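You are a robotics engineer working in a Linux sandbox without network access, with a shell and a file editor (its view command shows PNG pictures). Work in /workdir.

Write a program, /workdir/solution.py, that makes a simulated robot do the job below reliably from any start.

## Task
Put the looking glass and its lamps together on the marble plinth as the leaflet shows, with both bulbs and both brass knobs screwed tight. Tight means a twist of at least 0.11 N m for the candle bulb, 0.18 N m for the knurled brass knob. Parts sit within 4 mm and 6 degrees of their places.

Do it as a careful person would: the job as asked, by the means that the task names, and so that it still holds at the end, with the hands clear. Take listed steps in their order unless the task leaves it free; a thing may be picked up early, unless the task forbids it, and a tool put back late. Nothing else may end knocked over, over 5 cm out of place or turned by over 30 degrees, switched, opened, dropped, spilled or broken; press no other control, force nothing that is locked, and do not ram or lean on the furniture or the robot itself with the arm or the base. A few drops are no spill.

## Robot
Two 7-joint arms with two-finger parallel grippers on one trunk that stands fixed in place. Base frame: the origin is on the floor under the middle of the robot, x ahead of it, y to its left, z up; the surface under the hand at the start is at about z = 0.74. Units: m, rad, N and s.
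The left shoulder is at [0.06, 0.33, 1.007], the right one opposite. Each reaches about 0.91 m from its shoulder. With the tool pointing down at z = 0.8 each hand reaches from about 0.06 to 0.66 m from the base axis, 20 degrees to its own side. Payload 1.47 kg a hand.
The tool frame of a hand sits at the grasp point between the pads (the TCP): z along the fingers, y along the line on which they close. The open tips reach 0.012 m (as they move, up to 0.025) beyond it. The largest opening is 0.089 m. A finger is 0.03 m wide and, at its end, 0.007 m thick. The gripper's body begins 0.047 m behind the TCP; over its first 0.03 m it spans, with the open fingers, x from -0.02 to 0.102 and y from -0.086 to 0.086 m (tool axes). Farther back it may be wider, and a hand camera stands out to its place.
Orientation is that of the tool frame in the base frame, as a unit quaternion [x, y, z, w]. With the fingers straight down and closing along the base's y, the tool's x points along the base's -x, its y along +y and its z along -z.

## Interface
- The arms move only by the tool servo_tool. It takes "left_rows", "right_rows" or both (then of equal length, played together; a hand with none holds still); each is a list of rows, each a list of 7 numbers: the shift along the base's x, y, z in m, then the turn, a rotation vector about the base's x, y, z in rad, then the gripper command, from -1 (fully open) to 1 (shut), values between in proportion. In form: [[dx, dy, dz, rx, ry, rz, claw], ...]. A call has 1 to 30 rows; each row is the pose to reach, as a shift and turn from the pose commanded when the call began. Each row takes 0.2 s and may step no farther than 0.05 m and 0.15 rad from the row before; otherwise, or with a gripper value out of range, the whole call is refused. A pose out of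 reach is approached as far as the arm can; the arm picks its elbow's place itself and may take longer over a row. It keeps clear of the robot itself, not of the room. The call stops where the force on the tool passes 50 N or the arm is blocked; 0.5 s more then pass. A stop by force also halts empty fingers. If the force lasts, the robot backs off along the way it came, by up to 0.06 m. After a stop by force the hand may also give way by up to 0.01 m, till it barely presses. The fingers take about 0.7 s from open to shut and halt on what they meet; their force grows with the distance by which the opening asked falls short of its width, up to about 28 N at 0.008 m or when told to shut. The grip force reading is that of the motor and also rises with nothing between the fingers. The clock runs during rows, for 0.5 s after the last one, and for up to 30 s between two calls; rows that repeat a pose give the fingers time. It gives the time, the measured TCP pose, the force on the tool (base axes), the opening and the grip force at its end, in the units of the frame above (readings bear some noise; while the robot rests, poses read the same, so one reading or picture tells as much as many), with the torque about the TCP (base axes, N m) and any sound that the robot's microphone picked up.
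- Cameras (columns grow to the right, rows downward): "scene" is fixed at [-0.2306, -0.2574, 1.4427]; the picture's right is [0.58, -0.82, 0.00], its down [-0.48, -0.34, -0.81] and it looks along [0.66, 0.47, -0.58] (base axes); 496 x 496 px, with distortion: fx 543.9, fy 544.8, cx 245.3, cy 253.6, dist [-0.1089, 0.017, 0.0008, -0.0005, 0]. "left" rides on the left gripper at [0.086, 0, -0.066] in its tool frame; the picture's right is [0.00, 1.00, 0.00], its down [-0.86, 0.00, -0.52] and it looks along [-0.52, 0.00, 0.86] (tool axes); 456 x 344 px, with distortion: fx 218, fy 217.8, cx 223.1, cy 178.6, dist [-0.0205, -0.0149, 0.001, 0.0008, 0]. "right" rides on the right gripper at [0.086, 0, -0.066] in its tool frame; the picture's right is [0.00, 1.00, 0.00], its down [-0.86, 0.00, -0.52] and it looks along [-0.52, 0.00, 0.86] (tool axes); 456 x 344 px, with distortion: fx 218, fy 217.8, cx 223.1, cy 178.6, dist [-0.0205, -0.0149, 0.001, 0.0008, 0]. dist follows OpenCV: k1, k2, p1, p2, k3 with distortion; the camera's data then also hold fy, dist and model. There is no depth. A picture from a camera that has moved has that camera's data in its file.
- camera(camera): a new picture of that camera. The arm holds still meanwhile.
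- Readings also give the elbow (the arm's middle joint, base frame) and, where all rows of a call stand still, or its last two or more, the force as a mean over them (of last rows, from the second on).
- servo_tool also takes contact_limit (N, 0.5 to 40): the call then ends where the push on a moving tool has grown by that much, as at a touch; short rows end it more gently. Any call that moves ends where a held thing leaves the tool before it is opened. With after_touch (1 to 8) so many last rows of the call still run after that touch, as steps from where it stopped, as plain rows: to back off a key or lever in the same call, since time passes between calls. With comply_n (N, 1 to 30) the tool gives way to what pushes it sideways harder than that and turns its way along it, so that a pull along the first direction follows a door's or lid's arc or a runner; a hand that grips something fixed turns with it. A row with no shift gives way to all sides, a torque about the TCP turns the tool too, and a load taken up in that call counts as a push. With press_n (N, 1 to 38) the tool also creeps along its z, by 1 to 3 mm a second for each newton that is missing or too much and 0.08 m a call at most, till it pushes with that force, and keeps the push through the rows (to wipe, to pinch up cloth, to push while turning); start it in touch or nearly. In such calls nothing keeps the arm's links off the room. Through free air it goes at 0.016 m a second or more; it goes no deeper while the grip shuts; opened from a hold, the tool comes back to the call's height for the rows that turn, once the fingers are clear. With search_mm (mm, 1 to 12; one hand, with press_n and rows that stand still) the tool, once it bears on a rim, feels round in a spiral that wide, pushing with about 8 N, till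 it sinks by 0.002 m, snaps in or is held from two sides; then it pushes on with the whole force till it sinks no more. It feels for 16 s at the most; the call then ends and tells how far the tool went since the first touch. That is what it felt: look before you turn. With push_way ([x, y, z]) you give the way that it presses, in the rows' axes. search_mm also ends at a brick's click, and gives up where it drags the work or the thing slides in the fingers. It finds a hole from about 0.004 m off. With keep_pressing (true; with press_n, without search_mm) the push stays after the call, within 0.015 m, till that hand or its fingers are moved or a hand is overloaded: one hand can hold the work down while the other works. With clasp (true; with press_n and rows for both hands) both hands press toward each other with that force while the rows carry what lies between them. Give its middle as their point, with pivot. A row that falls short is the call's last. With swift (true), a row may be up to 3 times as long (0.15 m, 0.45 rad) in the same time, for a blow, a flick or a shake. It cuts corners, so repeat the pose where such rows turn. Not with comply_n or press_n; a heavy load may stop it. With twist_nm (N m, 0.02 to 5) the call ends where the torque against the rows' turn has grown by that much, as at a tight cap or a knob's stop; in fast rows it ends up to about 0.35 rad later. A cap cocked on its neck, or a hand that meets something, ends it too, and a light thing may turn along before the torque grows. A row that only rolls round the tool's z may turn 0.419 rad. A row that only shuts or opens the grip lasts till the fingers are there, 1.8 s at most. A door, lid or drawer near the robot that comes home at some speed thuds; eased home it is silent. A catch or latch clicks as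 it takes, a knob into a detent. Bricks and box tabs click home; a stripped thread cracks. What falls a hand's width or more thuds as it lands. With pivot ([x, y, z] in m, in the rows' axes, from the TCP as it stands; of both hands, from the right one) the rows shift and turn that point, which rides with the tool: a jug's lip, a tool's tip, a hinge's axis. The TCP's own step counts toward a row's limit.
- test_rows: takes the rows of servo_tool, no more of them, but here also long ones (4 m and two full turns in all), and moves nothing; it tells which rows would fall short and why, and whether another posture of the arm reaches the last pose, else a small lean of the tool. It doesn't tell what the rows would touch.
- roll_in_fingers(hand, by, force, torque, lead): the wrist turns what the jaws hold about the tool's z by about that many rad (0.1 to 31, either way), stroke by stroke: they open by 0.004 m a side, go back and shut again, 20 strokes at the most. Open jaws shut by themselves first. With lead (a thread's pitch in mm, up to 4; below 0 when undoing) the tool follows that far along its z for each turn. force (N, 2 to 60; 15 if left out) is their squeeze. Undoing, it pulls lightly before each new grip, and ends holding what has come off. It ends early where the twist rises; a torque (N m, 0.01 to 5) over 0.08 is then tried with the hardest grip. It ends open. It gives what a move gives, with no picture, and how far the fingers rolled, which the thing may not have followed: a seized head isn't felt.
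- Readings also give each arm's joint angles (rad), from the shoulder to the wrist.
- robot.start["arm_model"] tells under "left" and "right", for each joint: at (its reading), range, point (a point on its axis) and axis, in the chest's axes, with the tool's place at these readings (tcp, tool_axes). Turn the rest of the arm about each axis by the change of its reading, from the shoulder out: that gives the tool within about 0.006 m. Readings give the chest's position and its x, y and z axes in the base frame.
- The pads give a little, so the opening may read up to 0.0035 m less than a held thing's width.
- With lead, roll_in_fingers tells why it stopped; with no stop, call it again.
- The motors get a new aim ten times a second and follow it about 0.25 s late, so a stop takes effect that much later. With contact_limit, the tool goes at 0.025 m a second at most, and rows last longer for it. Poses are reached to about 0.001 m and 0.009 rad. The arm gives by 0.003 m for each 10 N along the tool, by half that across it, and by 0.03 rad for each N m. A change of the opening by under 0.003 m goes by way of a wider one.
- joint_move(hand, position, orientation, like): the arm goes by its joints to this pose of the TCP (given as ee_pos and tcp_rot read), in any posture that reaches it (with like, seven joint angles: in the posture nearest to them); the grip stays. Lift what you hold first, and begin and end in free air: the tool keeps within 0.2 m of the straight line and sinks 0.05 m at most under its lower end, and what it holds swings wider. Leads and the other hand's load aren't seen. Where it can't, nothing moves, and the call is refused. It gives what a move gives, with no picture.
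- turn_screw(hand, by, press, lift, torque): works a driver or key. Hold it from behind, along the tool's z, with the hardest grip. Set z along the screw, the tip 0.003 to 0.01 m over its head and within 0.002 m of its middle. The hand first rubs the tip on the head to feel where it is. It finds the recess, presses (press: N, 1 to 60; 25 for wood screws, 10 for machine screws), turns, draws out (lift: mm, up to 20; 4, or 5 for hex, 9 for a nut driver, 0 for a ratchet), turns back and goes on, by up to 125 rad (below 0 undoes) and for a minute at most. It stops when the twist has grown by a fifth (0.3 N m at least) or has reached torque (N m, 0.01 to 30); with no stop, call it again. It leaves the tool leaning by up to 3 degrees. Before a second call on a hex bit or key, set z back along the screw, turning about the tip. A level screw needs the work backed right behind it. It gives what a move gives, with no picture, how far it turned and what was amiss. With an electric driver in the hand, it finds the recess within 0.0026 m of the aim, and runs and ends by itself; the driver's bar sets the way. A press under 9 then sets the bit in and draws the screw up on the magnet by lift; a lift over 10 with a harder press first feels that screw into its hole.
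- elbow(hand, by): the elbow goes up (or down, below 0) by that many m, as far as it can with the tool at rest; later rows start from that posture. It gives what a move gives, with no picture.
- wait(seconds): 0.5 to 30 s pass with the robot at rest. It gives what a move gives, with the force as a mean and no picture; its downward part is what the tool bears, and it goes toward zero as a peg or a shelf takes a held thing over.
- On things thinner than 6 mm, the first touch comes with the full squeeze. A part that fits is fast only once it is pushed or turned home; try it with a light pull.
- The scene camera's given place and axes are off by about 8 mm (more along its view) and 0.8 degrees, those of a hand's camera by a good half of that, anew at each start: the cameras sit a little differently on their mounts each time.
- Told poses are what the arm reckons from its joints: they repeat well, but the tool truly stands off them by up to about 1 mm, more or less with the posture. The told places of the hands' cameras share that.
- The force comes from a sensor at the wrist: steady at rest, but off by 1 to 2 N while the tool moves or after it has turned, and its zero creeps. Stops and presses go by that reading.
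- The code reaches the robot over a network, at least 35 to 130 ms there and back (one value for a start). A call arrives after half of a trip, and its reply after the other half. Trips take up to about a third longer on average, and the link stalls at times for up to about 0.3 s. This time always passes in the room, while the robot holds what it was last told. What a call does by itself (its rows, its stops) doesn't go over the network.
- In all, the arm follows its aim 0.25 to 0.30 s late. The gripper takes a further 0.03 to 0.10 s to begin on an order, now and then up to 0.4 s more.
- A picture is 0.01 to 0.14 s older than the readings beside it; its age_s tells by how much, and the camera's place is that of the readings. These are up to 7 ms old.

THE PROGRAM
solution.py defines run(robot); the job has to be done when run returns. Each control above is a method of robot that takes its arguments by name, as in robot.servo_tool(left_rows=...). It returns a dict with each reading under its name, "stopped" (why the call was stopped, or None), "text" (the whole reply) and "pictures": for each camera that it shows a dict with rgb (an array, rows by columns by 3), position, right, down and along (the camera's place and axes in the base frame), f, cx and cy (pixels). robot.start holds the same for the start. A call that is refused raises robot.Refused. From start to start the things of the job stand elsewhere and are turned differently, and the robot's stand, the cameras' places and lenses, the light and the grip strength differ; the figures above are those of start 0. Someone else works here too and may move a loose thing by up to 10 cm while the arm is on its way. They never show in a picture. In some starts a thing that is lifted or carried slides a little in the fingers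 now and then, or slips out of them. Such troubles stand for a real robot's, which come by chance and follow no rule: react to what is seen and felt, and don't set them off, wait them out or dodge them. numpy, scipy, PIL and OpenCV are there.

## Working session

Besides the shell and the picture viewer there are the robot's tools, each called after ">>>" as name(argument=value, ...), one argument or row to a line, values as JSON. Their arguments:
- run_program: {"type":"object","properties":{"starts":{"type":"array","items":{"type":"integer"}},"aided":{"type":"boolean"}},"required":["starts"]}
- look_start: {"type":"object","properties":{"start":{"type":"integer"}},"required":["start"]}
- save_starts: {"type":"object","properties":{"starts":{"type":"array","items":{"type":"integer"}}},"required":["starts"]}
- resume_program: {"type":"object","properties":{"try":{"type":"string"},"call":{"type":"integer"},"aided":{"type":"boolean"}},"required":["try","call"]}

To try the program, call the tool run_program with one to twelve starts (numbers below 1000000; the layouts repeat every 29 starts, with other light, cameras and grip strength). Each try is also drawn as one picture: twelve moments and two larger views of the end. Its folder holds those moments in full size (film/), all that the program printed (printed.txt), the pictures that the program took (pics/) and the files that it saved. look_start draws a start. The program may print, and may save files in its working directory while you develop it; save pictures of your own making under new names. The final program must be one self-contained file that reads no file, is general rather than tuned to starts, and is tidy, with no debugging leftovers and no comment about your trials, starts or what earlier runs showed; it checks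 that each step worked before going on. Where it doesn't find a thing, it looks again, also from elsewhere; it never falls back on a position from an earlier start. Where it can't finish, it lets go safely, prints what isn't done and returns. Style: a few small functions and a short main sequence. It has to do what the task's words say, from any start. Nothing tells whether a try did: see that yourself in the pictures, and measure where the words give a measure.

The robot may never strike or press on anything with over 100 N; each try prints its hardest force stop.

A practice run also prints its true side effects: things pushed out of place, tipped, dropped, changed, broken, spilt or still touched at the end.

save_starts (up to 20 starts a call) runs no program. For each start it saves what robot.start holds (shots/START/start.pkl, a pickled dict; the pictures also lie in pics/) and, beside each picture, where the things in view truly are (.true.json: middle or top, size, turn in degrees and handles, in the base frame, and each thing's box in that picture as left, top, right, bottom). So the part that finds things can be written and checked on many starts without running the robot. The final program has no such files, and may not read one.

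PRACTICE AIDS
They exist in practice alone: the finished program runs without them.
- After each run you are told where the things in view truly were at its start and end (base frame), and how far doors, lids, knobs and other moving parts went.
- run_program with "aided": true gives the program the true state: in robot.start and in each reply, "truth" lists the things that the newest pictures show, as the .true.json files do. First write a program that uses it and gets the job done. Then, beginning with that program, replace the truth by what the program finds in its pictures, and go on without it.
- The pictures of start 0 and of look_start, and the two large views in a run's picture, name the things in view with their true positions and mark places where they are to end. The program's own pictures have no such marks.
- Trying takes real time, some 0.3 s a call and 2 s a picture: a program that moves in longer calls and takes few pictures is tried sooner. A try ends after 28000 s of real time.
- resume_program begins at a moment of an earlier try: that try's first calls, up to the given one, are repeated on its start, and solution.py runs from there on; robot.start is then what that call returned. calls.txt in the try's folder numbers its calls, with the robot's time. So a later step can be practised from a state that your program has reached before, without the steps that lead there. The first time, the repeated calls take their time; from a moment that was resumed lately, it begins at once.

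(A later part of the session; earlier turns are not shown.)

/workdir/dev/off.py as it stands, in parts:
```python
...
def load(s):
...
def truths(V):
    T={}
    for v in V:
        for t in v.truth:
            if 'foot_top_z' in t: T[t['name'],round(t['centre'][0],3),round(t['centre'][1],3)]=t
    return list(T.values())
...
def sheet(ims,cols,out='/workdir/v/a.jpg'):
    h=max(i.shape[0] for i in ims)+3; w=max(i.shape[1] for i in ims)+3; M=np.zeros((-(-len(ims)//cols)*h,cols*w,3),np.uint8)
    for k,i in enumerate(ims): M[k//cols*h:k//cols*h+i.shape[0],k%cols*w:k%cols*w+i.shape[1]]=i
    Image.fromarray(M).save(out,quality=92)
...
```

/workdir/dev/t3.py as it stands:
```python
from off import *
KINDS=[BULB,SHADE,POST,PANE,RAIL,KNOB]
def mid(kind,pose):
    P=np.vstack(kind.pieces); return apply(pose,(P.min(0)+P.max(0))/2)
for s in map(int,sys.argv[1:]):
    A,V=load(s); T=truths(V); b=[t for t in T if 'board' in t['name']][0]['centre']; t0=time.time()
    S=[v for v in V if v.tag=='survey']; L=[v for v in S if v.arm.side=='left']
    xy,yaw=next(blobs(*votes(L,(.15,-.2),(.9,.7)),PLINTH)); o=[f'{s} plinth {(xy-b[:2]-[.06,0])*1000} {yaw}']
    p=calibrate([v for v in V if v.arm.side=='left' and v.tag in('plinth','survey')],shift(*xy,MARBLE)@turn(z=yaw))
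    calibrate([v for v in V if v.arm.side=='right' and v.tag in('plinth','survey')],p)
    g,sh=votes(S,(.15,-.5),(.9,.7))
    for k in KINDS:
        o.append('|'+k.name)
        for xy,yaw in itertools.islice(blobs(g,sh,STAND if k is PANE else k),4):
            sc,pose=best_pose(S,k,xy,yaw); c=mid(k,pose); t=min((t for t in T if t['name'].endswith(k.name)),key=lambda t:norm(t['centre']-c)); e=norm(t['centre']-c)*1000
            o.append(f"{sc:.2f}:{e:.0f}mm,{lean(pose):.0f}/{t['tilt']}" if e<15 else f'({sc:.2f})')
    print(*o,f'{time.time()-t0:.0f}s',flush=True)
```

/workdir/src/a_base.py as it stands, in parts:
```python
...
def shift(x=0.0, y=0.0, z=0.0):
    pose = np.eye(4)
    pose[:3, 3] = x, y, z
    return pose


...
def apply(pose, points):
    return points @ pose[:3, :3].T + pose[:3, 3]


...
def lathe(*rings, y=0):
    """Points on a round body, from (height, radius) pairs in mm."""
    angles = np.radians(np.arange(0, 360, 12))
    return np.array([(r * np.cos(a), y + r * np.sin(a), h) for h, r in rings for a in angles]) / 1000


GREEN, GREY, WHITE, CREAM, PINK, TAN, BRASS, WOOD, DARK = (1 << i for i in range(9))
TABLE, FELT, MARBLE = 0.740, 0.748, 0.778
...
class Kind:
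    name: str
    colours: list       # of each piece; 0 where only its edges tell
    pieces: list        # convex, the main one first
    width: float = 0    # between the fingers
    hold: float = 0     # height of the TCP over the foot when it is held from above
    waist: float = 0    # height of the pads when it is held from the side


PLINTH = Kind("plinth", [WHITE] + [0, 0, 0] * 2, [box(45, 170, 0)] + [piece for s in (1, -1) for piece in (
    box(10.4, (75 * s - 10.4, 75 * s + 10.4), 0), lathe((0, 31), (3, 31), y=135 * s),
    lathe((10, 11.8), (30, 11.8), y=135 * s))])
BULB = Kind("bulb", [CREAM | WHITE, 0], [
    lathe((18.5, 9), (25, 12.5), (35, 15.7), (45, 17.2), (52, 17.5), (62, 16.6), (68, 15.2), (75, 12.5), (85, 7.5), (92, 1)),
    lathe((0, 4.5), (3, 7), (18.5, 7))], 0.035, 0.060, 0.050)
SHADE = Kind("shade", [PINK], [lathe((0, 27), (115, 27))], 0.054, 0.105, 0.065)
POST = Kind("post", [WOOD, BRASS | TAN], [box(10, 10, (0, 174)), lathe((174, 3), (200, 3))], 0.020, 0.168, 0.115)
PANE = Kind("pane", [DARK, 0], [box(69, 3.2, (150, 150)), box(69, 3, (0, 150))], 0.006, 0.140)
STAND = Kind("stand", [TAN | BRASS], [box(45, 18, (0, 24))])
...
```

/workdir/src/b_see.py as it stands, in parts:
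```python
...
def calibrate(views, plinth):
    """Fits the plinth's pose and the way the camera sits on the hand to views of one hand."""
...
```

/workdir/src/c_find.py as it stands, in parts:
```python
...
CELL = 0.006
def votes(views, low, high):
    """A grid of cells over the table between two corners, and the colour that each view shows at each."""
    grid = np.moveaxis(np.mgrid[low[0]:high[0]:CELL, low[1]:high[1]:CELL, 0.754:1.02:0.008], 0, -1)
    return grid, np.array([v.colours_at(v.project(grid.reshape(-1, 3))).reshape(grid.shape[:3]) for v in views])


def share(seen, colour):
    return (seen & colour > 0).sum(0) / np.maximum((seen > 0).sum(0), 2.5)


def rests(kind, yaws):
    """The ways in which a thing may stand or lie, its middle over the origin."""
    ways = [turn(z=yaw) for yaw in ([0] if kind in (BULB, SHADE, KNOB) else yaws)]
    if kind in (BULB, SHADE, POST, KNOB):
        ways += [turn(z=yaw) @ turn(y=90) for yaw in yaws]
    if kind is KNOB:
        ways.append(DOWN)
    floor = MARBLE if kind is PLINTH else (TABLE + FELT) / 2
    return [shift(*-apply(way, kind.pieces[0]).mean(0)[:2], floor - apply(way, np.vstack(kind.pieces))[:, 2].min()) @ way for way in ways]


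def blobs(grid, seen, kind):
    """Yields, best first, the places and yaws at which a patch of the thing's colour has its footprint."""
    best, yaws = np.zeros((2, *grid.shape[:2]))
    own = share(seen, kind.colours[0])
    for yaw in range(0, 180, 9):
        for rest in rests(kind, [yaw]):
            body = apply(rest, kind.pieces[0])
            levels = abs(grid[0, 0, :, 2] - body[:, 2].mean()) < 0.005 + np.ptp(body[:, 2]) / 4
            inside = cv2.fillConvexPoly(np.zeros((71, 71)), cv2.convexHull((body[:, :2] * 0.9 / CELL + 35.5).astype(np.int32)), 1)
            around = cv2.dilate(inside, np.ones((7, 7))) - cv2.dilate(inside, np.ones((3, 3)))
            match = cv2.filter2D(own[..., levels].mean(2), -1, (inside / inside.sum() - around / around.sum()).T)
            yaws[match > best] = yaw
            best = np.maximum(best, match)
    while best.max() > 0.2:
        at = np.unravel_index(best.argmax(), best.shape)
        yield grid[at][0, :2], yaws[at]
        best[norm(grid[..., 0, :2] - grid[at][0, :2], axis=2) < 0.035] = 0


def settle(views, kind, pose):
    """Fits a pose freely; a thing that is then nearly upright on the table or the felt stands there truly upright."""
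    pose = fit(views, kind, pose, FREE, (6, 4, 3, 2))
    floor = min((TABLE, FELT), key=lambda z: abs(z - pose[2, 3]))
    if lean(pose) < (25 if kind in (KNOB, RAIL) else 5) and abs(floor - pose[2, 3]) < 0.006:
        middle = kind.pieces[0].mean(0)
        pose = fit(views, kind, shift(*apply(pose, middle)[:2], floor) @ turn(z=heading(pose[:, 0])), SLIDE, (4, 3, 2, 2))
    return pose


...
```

```bash
cd /workdir && python - <<'E'
s=open('src/a_base.py').read()
s=s.replace('BULB = Kind(','SOCKETS = Kind("sockets", [BRASS, BRASS], [lathe((34, 31), (42, 31), y=y) for y in (135, -135)])\nBULB = Kind(')
open('src/a_base.py','w').write(s)
s=open('src/c_find.py').read()
s=s.replace('''            inside = cv2.fillConvexPoly(np.zeros((71, 71)), cv2.convexHull((body[:, :2] * 0.9 / CELL + 35.5).astype(np.int32)), 1)
''','''            inside = np.zeros((71, 71))
            for piece in kind.pieces[:kind.colours.count(kind.colours[0])]:
                cv2.fillConvexPoly(inside, cv2.convexHull((apply(rest, piece)[:, :2] / CELL + 35.5).astype(np.int32)), 1)
''')
s=s.replace('''    floor = MARBLE if kind is PLINTH else (TABLE + FELT) / 2
''','''    floor = (TABLE + FELT) / 2
''')
open('src/c_find.py','w').write(s)
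E
sed -i 's/(.9,.7)),PLINTH))/(.9,.7)),SOCKETS))/' dev/t3.py
export OMP_NUM_THREADS=1; python dev/t3.py 0 1 2 3 4 5 > /tmp/a & python dev/t3.py 6 7 8 9 10 11 >/tmp/b; wait; cat /tmp/a /tmp/b
```

```text
0 plinth [  -3. -142.] 0.0 |bulb 0.52:1mm,0/0 0.75:0mm,0/0 (0.08) (0.16) |shade 0.52:8mm,0/0 0.69:1mm,0/0 0.28:12mm,11/0 (0.14) |post (0.10) 0.84:2mm,90/90 (0.17) 0.81:1mm,90/90 |pane (0.00) 0.38:1mm,0/0 (0.03) (0.03) |rail (0.37) 0.72:0mm,0/0 (0.42) (0.24) |knob 0.50:5mm,162/0 0.55:1mm,0/0 (0.14) (0.29) 11s
1 plinth [  -5. -144.] 0.0 |bulb 0.67:1mm,0/0 0.71:1mm,0/0 (0.13) (0.21) |shade 0.43:8mm,0/0 0.37:10mm,0/0 0.36:10mm,0/0 (0.11) |post (0.13) (0.00) (0.00) (0.00) |pane (0.00) 0.24:5mm,0/0 (0.00) (0.00) |rail (0.53) (0.57) 0.41:9mm,0/0 (0.54) |knob 0.41:9mm,0/0 0.66:1mm,65/73 (0.15) (0.17) 10s
2 plinth [   1. -150.] 0.0 |bulb 0.69:1mm,0/0 (0.13) 0.57:1mm,0/0 (0.22) |shade 0.45:8mm,0/0 0.56:1mm,0/0 (0.18) (0.09) |post (0.16) (0.00) 0.65:1mm,90/90 0.69:1mm,90/90 |pane (0.02) 0.27:1mm,0/0 (0.01) (0.02) |rail 0.62:1mm,0/0 (0.71) (0.33) (0.69) |knob 0.57:1mm,0/0 0.45:5mm,81/0 (0.24) (0.16) 10s
3 plinth [   9. -146.] 0.0 |bulb 0.51:4mm,92/95 (0.24) 0.63:1mm,0/0 (0.24) |shade 0.67:1mm,89/90 0.57:1mm,0/0 (0.29) (0.31) |post (0.02) 0.71:2mm,92/90 0.70:1mm,90/90 (0.10) |pane (0.15) 0.54:1mm,0/0 (0.01) (0.01) |rail 0.69:0mm,0/0 (0.43) (0.67) (0.50) |knob 0.49:5mm,179/0 0.53:4mm,174/0 (0.28) (0.16) 10s
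4 plinth [  -5. -150.] 0.0 |bulb 0.50:5mm,0/0 0.47:6mm,0/0 (0.16) (0.15) |shade 0.39:4mm,0/0 0.47:6mm,0/0 (0.09) (0.15) |post (0.00) (0.00) (0.00) (0.00) |pane (0.23) (0.01) (0.02) (0.04) |rail (0.27) (0.34) (0.28) (0.28) |knob 0.43:9mm,163/0 0.49:6mm,162/0 (0.25) (0.23) 12s
5 plinth [   1. -140.] 0.0 |bulb 0.45:2mm,74/95 (0.21) (0.35) (0.11) |shade 0.36:12mm,2/0 0.31:5mm,0/0 (0.10) (0.03) |post (0.00) (0.00) 0.77:1mm,90/90 (0.00) |pane (0.02) 0.28:1mm,0/0 (0.02) (0.00) |rail (0.49) (0.47) (0.48) (0.36) |knob 0.51:1mm,0/0 0.56:9mm,152/0 (0.20) (0.20) 9s
6 plinth [  -9. -136.] 0.0 |bulb 0.57:9mm,0/0 0.47:11mm,76/78 (0.14) (0.13) |shade 0.52:15mm,89/90 0.40:14mm,0/0 (0.13) (0.18) |post (0.00) (0.63) 0.70:14mm,91/90 (0.00) |pane (0.02) 0.32:15mm,0/0 (0.09) (0.02) |rail (0.41) (0.30) (0.37) (0.35) |knob (0.52) (0.22) (0.42) (0.22) 11s
7 plinth [  -9. -144.] 0.0 |bulb 0.57:0mm,0/0 (0.12) 0.60:0mm,0/0 (0.13) |shade 0.70:1mm,0/0 0.57:1mm,0/0 (0.11) (0.12) |post (0.07) 0.46:2mm,90/90 0.62:5mm,90/90 (0.00) |pane (0.00) 0.32:8mm,0/0 (0.03) (0.03) |rail 0.48:9mm,0/0 (0.18) (0.23) (0.35) |knob 0.64:2mm,0/0 (0.24) (0.20) 0.25:1mm,0/0 8s
8 plinth [   7. -144.] 0.0 |bulb 0.56:1mm,0/0 (0.10) 0.48:2mm,8/0 (0.12) |shade 0.51:1mm,0/0 0.38:8mm,0/0 (0.09) (0.08) |post (0.03) (0.00) 0.49:7mm,90/90 (0.00) |pane 0.30:7mm,0/0 (0.02) (0.02) (0.03) |rail (0.56) 0.59:6mm,0/0 (0.24) (0.60) |knob 0.47:4mm,156/0 0.41:8mm,0/0 (0.17) (0.14) 11s
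9 plinth [ -3. 134.] 0.0 |bulb 0.71:1mm,0/0 0.55:1mm,0/0 (0.08) (0.11) |shade 0.70:1mm,89/90 (0.29) 0.75:1mm,0/0 (0.32) |post (0.04) 0.76:5mm,90/90 0.83:3mm,90/90 (0.23) |pane (0.19) 0.34:1mm,0/0 (0.06) (0.22) |rail 0.72:1mm,0/0 (0.42) (0.33) (0.43) |knob 0.66:1mm,0/0 0.59:1mm,0/0 (0.15) (0.22) 11s
10 plinth [  -3. -144.] 0.0 |bulb 0.80:0mm,0/0 0.64:0mm,0/0 (0.12) (0.20) |shade 0.75:1mm,0/0 0.69:1mm,0/0 (0.13) (0.13) |post (0.07) 0.69:1mm,91/90 0.64:2mm,90/90 (0.00) |pane (0.23) 0.27:1mm,0/0 (0.05) (0.03) |rail 0.63:1mm,0/0 (0.37) (0.36) (0.40) |knob 0.68:1mm,0/0 0.56:1mm,0/0 (0.20) (0.27) 11s
11 plinth [   1. -146.] 0.0 |bulb 0.65:1mm,0/0 0.63:1mm,0/0 (0.09) (0.20) |shade 0.64:1mm,0/0 0.58:1mm,0/0 0.62:1mm,0/0 (0.08) |post (0.00) (0.00) (0.00) (0.00) |pane (0.01) 0.39:1mm,0/0 (0.04) (0.03) |rail 0.76:0mm,0/0 (0.67) (0.78) (0.60) |knob 0.60:7mm,159/0 0.54:2mm,147/0 (0.19) (0.24) 11s
```

```bash
cd /workdir && python - <<'E'
s=open('src/a_base.py').read()
s=s.replace('''held from the side
''','''held from the side

    @property
    def points(self):
        return np.vstack(self.pieces)

    @property
    def middle(self):
        """The middle of what has the main colour."""
        points = np.vstack(self.pieces[:self.colours.count(self.colours[0])])
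        return (points.min(0) + points.max(0)) / 2
''')
open('src/a_base.py','w').write(s)
s=open('src/c_find.py').read()
s=s.replace('apply(way, kind.pieces[0]).mean(0)[:2], floor - apply(way, np.vstack(kind.pieces))','apply(way, kind.middle)[:2], floor - apply(way, kind.points)')
s=s.replace('        middle = kind.pieces[0].mean(0)\n','').replace('apply(pose, middle)','apply(pose, kind.middle)')
open('src/c_find.py','w').write(s)
E
export OMP_NUM_THREADS=1; python dev/t3.py 0 1 2 3 4 5 > /tmp/a & python dev/t3.py 6 7 8 9 10 11 >/tmp/b; wait; cat /tmp/a /tmp/b
```

```text
0 plinth [-3. -4.] 0.0 |bulb 0.54:1mm,0/0 0.74:1mm,0/0 (0.09) (0.10) |shade 0.61:1mm,0/0 0.71:1mm,0/0 (0.15) 0.24:13mm,11/0 |post (0.09) 0.84:2mm,90/90 0.82:2mm,90/90 (0.20) |pane (0.00) 0.41:1mm,0/0 (0.03) (0.04) |rail (0.41) 0.71:1mm,0/0 (0.38) (0.27) |knob 0.51:1mm,0/0 0.55:1mm,0/0 (0.13) (0.33) 10s
1 plinth [-5. -6.] 0.0 |bulb 0.73:1mm,0/0 0.77:1mm,0/0 (0.13) (0.22) |shade 0.39:1mm,0/0 0.65:1mm,0/0 0.65:1mm,0/0 (0.11) |post (0.05) (0.00) 0.68:3mm,90/90 0.76:2mm,91/90 |pane (0.00) 0.30:1mm,0/0 (0.00) (0.00) |rail (0.66) (0.62) (0.36) 0.62:1mm,0/0 |knob 0.44:5mm,81/0 0.68:1mm,67/73 (0.15) (0.12) 9s
2 plinth [  1. -12.] 0.0 |bulb 0.71:1mm,0/0 (0.13) 0.57:1mm,0/0 (0.21) |shade 0.51:1mm,0/0 0.63:1mm,0/0 (0.19) (0.09) |post (0.16) 0.71:2mm,90/90 (0.00) 0.66:1mm,90/90 |pane (0.04) 0.28:1mm,0/0 (0.02) (0.01) |rail 0.64:1mm,0/0 (0.72) (0.30) (0.69) |knob 0.59:1mm,0/0 0.47:6mm,85/0 (0.22) (0.17) 9s
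3 plinth [ 9. -2.] 0.0 |bulb 0.52:15mm,75/95 (0.23) 0.61:1mm,0/0 (0.25) |shade 0.67:1mm,89/90 0.59:1mm,0/0 (0.31) (0.29) |post (0.00) 0.75:3mm,92/90 0.72:1mm,90/90 (0.00) |pane (0.15) 0.61:1mm,0/0 (0.02) (0.01) |rail 0.69:0mm,0/0 (0.46) (0.32) (0.54) |knob 0.49:2mm,0/0 0.55:5mm,172/0 (0.22) (0.16) 10s
4 plinth [ -5. -12.] 0.0 |bulb 0.73:0mm,0/0 0.68:0mm,0/0 (0.11) (0.21) |shade 0.71:1mm,0/0 (0.18) 0.73:1mm,0/0 (0.06) |post (0.07) (0.00) 0.67:1mm,90/90 0.70:1mm,90/90 |pane 0.30:1mm,0/0 (0.01) (0.02) (0.03) |rail (0.79) 0.67:1mm,0/0 (0.80) (0.29) |knob 0.68:1mm,0/0 0.55:1mm,0/0 (0.12) (0.18) 12s
5 plinth [ 1. -2.] 0.0 |bulb 0.67:2mm,102/95 0.69:2mm,0/0 (0.24) (0.13) |shade 0.61:1mm,0/0 0.55:1mm,0/0 (0.09) (0.10) |post (0.00) (0.00) (0.00) (0.03) |pane (0.04) 0.32:1mm,0/0 (0.01) (0.01) |rail (0.76) (0.73) (0.79) (0.29) |knob 0.57:1mm,0/0 0.59:10mm,155/0 (0.15) (0.16) 12s
6 plinth [-9.  2.] 0.0 |bulb 0.73:1mm,74/78 0.77:1mm,0/0 (0.09) (0.19) |shade 0.71:1mm,88/90 0.70:1mm,0/0 (0.25) (0.32) |post (0.00) 0.77:3mm,90/90 0.79:2mm,90/90 (0.00) |pane (0.00) 0.34:1mm,0/0 (0.00) (0.02) |rail 0.73:1mm,0/0 (0.29) (0.39) (0.54) |knob 0.53:6mm,55/0 0.64:1mm,106/111 (0.13) (0.31) 11s
7 plinth [-9. -6.] 0.0 |bulb 0.68:1mm,0/0 (0.09) 0.65:0mm,0/0 (0.12) |shade 0.73:1mm,0/0 0.56:1mm,0/0 (0.15) (0.13) |post (0.10) 0.63:1mm,90/90 0.70:2mm,90/90 (0.00) |pane (0.00) 0.30:1mm,0/0 (0.03) (0.03) |rail 0.69:1mm,0/0 (0.33) (0.29) (0.45) |knob 0.62:1mm,0/0 (0.20) (0.12) 0.30:1mm,0/0 9s
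8 plinth [ 1. -6.] 0.0 |bulb 0.52:0mm,0/0 0.60:0mm,0/0 (0.11) (0.14) |shade 0.64:1mm,0/0 0.40:1mm,0/0 (0.08) (0.08) |post (0.04) (0.00) 0.67:2mm,90/90 0.60:2mm,90/90 |pane 0.31:1mm,0/0 (0.01) (0.01) (0.01) |rail (0.76) 0.71:1mm,0/0 (0.73) (0.71) |knob 0.57:1mm,0/0 0.54:5mm,164/0 (0.17) (0.10) 11s
9 plinth [-3. -4.] 0.0 |bulb 0.72:0mm,0/0 0.59:1mm,0/0 (0.08) (0.12) |shade 0.76:1mm,89/90 0.75:1mm,0/0 (0.30) (0.34) |post (0.09) 0.77:3mm,90/90 0.82:1mm,90/90 (0.00) |pane (0.22) 0.39:1mm,0/0 (0.05) (0.03) |rail 0.75:1mm,0/0 (0.32) (0.45) 0.52:12mm,0/0 |knob 0.69:1mm,0/0 0.63:1mm,0/0 (0.14) (0.23) 11s
10 plinth [-3. -6.] 0.0 |bulb 0.79:1mm,0/0 0.63:0mm,0/0 (0.11) (0.19) |shade 0.74:1mm,0/0 0.68:1mm,0/0 (0.13) (0.14) |post (0.07) 0.69:2mm,91/90 0.65:1mm,90/90 (0.00) |pane (0.22) 0.29:1mm,0/0 (0.05) (0.03) |rail 0.63:1mm,0/0 (0.36) (0.32) (0.47) |knob 0.67:1mm,0/0 0.58:1mm,0/0 (0.20) (0.11) 12s
11 plinth [ 1. -8.] 0.0 |bulb 0.65:1mm,0/0 0.61:0mm,0/0 (0.07) (0.18) |shade 0.59:1mm,0/0 0.59:1mm,0/0 0.63:1mm,0/0 (0.07) |post (0.00) (0.00) (0.00) (0.00) |pane (0.01) 0.42:1mm,0/0 (0.00) (0.03) |rail 0.73:1mm,0/0 (0.67) (0.78) (0.61) |knob 0.59:7mm,156/0 0.55:1mm,0/0 (0.11) (0.23) 11s
```

```bash
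cd /workdir && cat > dev/t2.py <<'E'
from off import *
ims=[]
for s in (5,11,7):
    A,V=load(s); T=truths(V); b=[t for t in T if 'board' in t['name']][0]['centre']
    for h in A: calibrate([v for v in V if v.arm.side==h and v.tag in('plinth','survey')],shift(b[0]+.06,b[1],MARBLE))
    g,seen=votes([v for v in V if v.tag=='survey'],(.15,-.5),(.9,.7))
    a=np.dstack([share(seen,WOOD)[...,0],share(seen,BRASS)[...,1],share(seen,GREEN|GREY)[...,0]*.6])
    solid=(share(seen,WHITE|CREAM|PINK|TAN|BRASS)>0.85); H=np.cumprod(solid,2).sum(2)
    for x in (a*255,cv2.applyColorMap(np.clip(H*12,0,255).astype(np.uint8),cv2.COLORMAP_JET)[...,::-1]): ims.append(cv2.resize(x.astype(np.uint8)[::-1,::-1],None,fx=3,fy=3,interpolation=0))
sheet(ims,2)
E
python dev/t2.py
```

```text
(no output)
```

View /workdir/v/a.jpg

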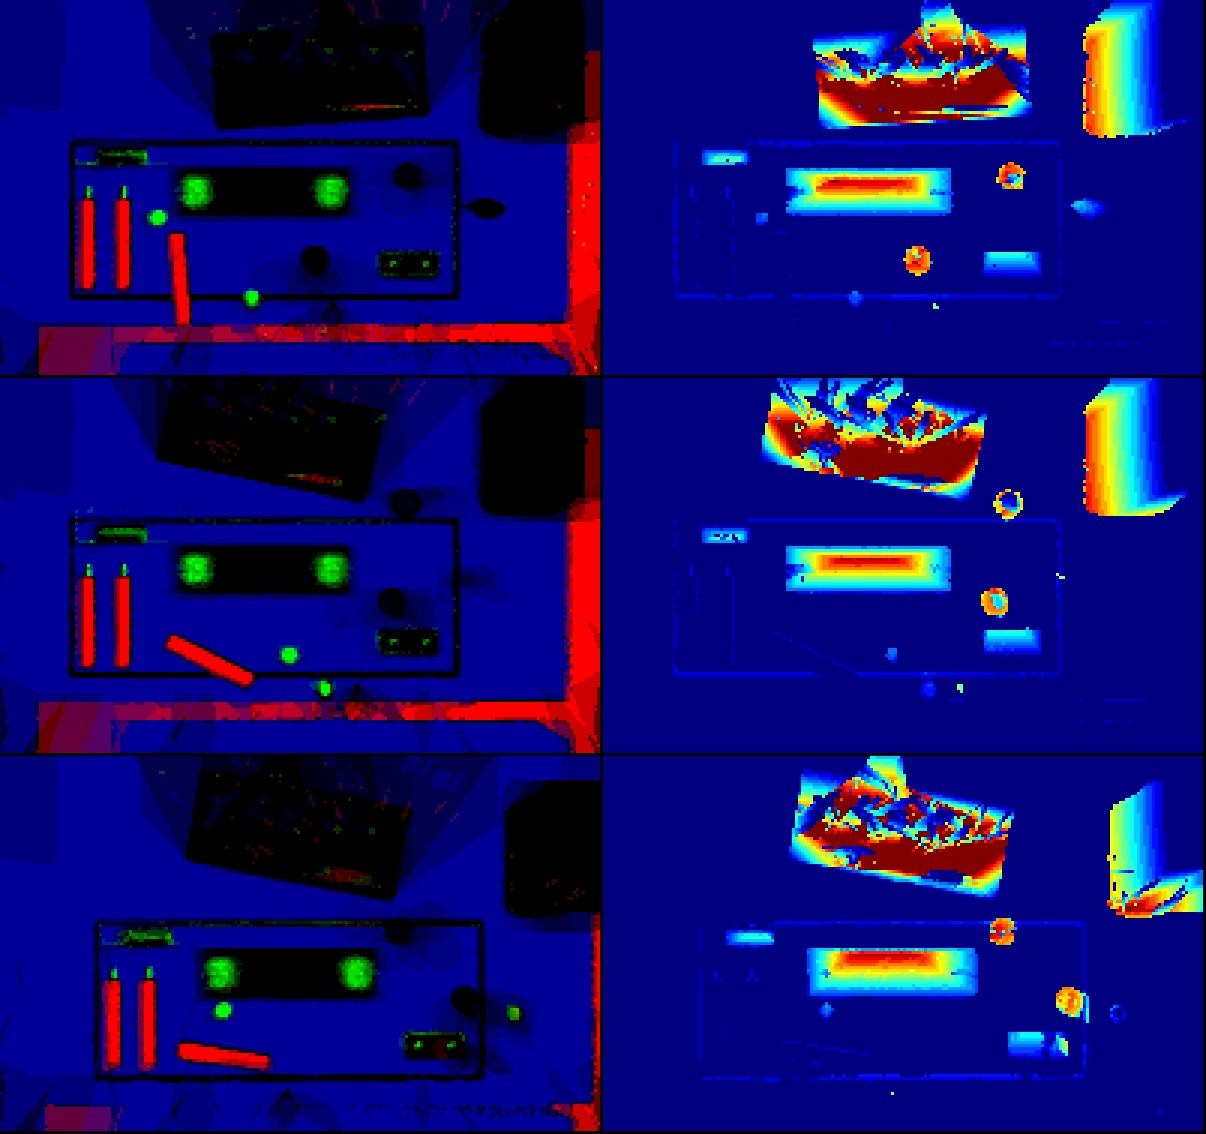

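```bash
cd /workdir && wc -l src/*.py dev/*.py && cat src/a_base.py
```

```text
  115 src/a_base.py
  143 src/b_see.py
   78 src/c_find.py
   35 dev/col.py
   36 dev/collect.py
   11 dev/exp_common.py
   16 dev/lay.py
   18 dev/lib0.py
   84 dev/lib1.py
   24 dev/meas.py
   13 dev/mont.py
   31 dev/off.py
   24 dev/survey_main.py
   12 dev/t1.py
   10 dev/t2.py
   17 dev/t3.py
    7 dev/t4.py
    6 dev/t5.py
    8 dev/t6.py
    4 dev/t7.py
    5 dev/t8.py
   92 dev/vis0.py
  789 total
"""Puts the looking glass and its lamps together on the marble plinth, in the leaflet's order.

The hand cameras find the parts by colour and outline. A part that lies down, or that the left hand
cannot take from above, is first stood on a free spot; the left hand then fits it by feel.
Poses are 4x4 matrices in the base frame. A part's frame is at its foot, with z along its axis.
"""
import itertools
import re
from dataclasses import dataclass

import cv2
import numpy as np
from scipy import ndimage
from scipy.spatial.transform import Rotation


class Trouble(Exception):
    """A step did not work."""


# ---------------------------------------------------------------- poses

def shift(x=0.0, y=0.0, z=0.0):
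    pose = np.eye(4)
    pose[:3, 3] = x, y, z
    return pose


def twist(step):
    """The pose for a shift and a rotation vector."""
    pose = shift(*step[:3])
    pose[:3, :3] = cv2.Rodrigues(np.array(step[3:], float))[0]
    return pose


def turn(x=0.0, y=0.0, z=0.0):
    return twist(np.r_[0, 0, 0, np.radians([x, y, z])])


def gap(start, end):
    """The shift and rotation vector from one pose to another."""
    return np.r_[end[:3, 3] - start[:3, 3], Rotation.from_matrix(end[:3, :3] @ start[:3, :3].T).as_rotvec()]


def moved(pose, step):
    return shift(*pose[:3, 3]) @ twist(step) @ shift(*-pose[:3, 3]) @ pose


def apply(pose, points):
    return points @ pose[:3, :3].T + pose[:3, 3]


def heading(vector):
    return np.degrees(np.arctan2(vector[1], vector[0]))


def lean(pose):
    return np.degrees(np.arccos(np.clip(pose[2, 2], -1, 1)))


inv, norm = np.linalg.inv, np.linalg.norm
DOWN = turn(x=180)


# ---------------------------------------------------------------- shapes

def box(x, y, z):
    """The corners of a box; each span is a half width or a (low, high) pair, in mm."""
    return np.array(list(itertools.product(*[(-s, s) if np.isscalar(s) else s for s in (x, y, z)]))) / 1000


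def lathe(*rings, y=0):
    """Points on a round body, from (height, radius) pairs in mm."""
    angles = np.radians(np.arange(0, 360, 12))
    return np.array([(r * np.cos(a), y + r * np.sin(a), h) for h, r in rings for a in angles]) / 1000


GREEN, GREY, WHITE, CREAM, PINK, TAN, BRASS, WOOD, DARK = (1 << i for i in range(9))
TABLE, FELT, MARBLE = 0.740, 0.748, 0.778


@dataclass(eq=False)
class Kind:
    name: str
    colours: list       # of each piece; 0 where only its edges tell
    pieces: list        # convex, the main one first
    width: float = 0    # between the fingers
    hold: float = 0     # height of the TCP over the foot when it is held from above
    waist: float = 0    # height of the pads when it is held from the side

    @property
    def points(self):
        return np.vstack(self.pieces)

    @property
    def middle(self):
        """The middle of what has the main colour."""
        points = np.vstack(self.pieces[:self.colours.count(self.colours[0])])
        return (points.min(0) + points.max(0)) / 2


PLINTH = Kind("plinth", [WHITE] + [0, 0, 0] * 2, [box(45, 170, 0)] + [piece for s in (1, -1) for piece in (
    box(10.4, (75 * s - 10.4, 75 * s + 10.4), 0), lathe((0, 31), (3, 31), y=135 * s),
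    lathe((10, 11.8), (30, 11.8), y=135 * s))])
SOCKETS = Kind("sockets", [BRASS, BRASS], [lathe((34, 31), (42, 31), y=y) for y in (135, -135)])
BULB = Kind("bulb", [CREAM | WHITE, 0], [
    lathe((18.5, 9), (25, 12.5), (35, 15.7), (45, 17.2), (52, 17.5), (62, 16.6), (68, 15.2), (75, 12.5), (85, 7.5), (92, 1)),
    lathe((0, 4.5), (3, 7), (18.5, 7))], 0.035, 0.060, 0.050)
SHADE = Kind("shade", [PINK], [lathe((0, 27), (115, 27))], 0.054, 0.105, 0.065)
POST = Kind("post", [WOOD, BRASS | TAN], [box(10, 10, (0, 174)), lathe((174, 3), (200, 3))], 0.020, 0.168, 0.115)
PANE = Kind("pane", [DARK, 0], [box(69, 3.2, (150, 150)), box(69, 3, (0, 150))], 0.006, 0.140)
STAND = Kind("stand", [TAN | BRASS], [box(45, 18, (0, 24))])
RAIL = Kind("rail", [WOOD], [box(90, 12, (0, 16))], 0.024, 0.027)
KNOB = Kind("knob", [BRASS, BRASS], [lathe((12, 10), (14.5, 13), (23, 13), (27.5, 7), (29.3, 1)),
                                     lathe((0, 8.2), (12, 8.2))], 0.026, 0.035, 0.018)
```

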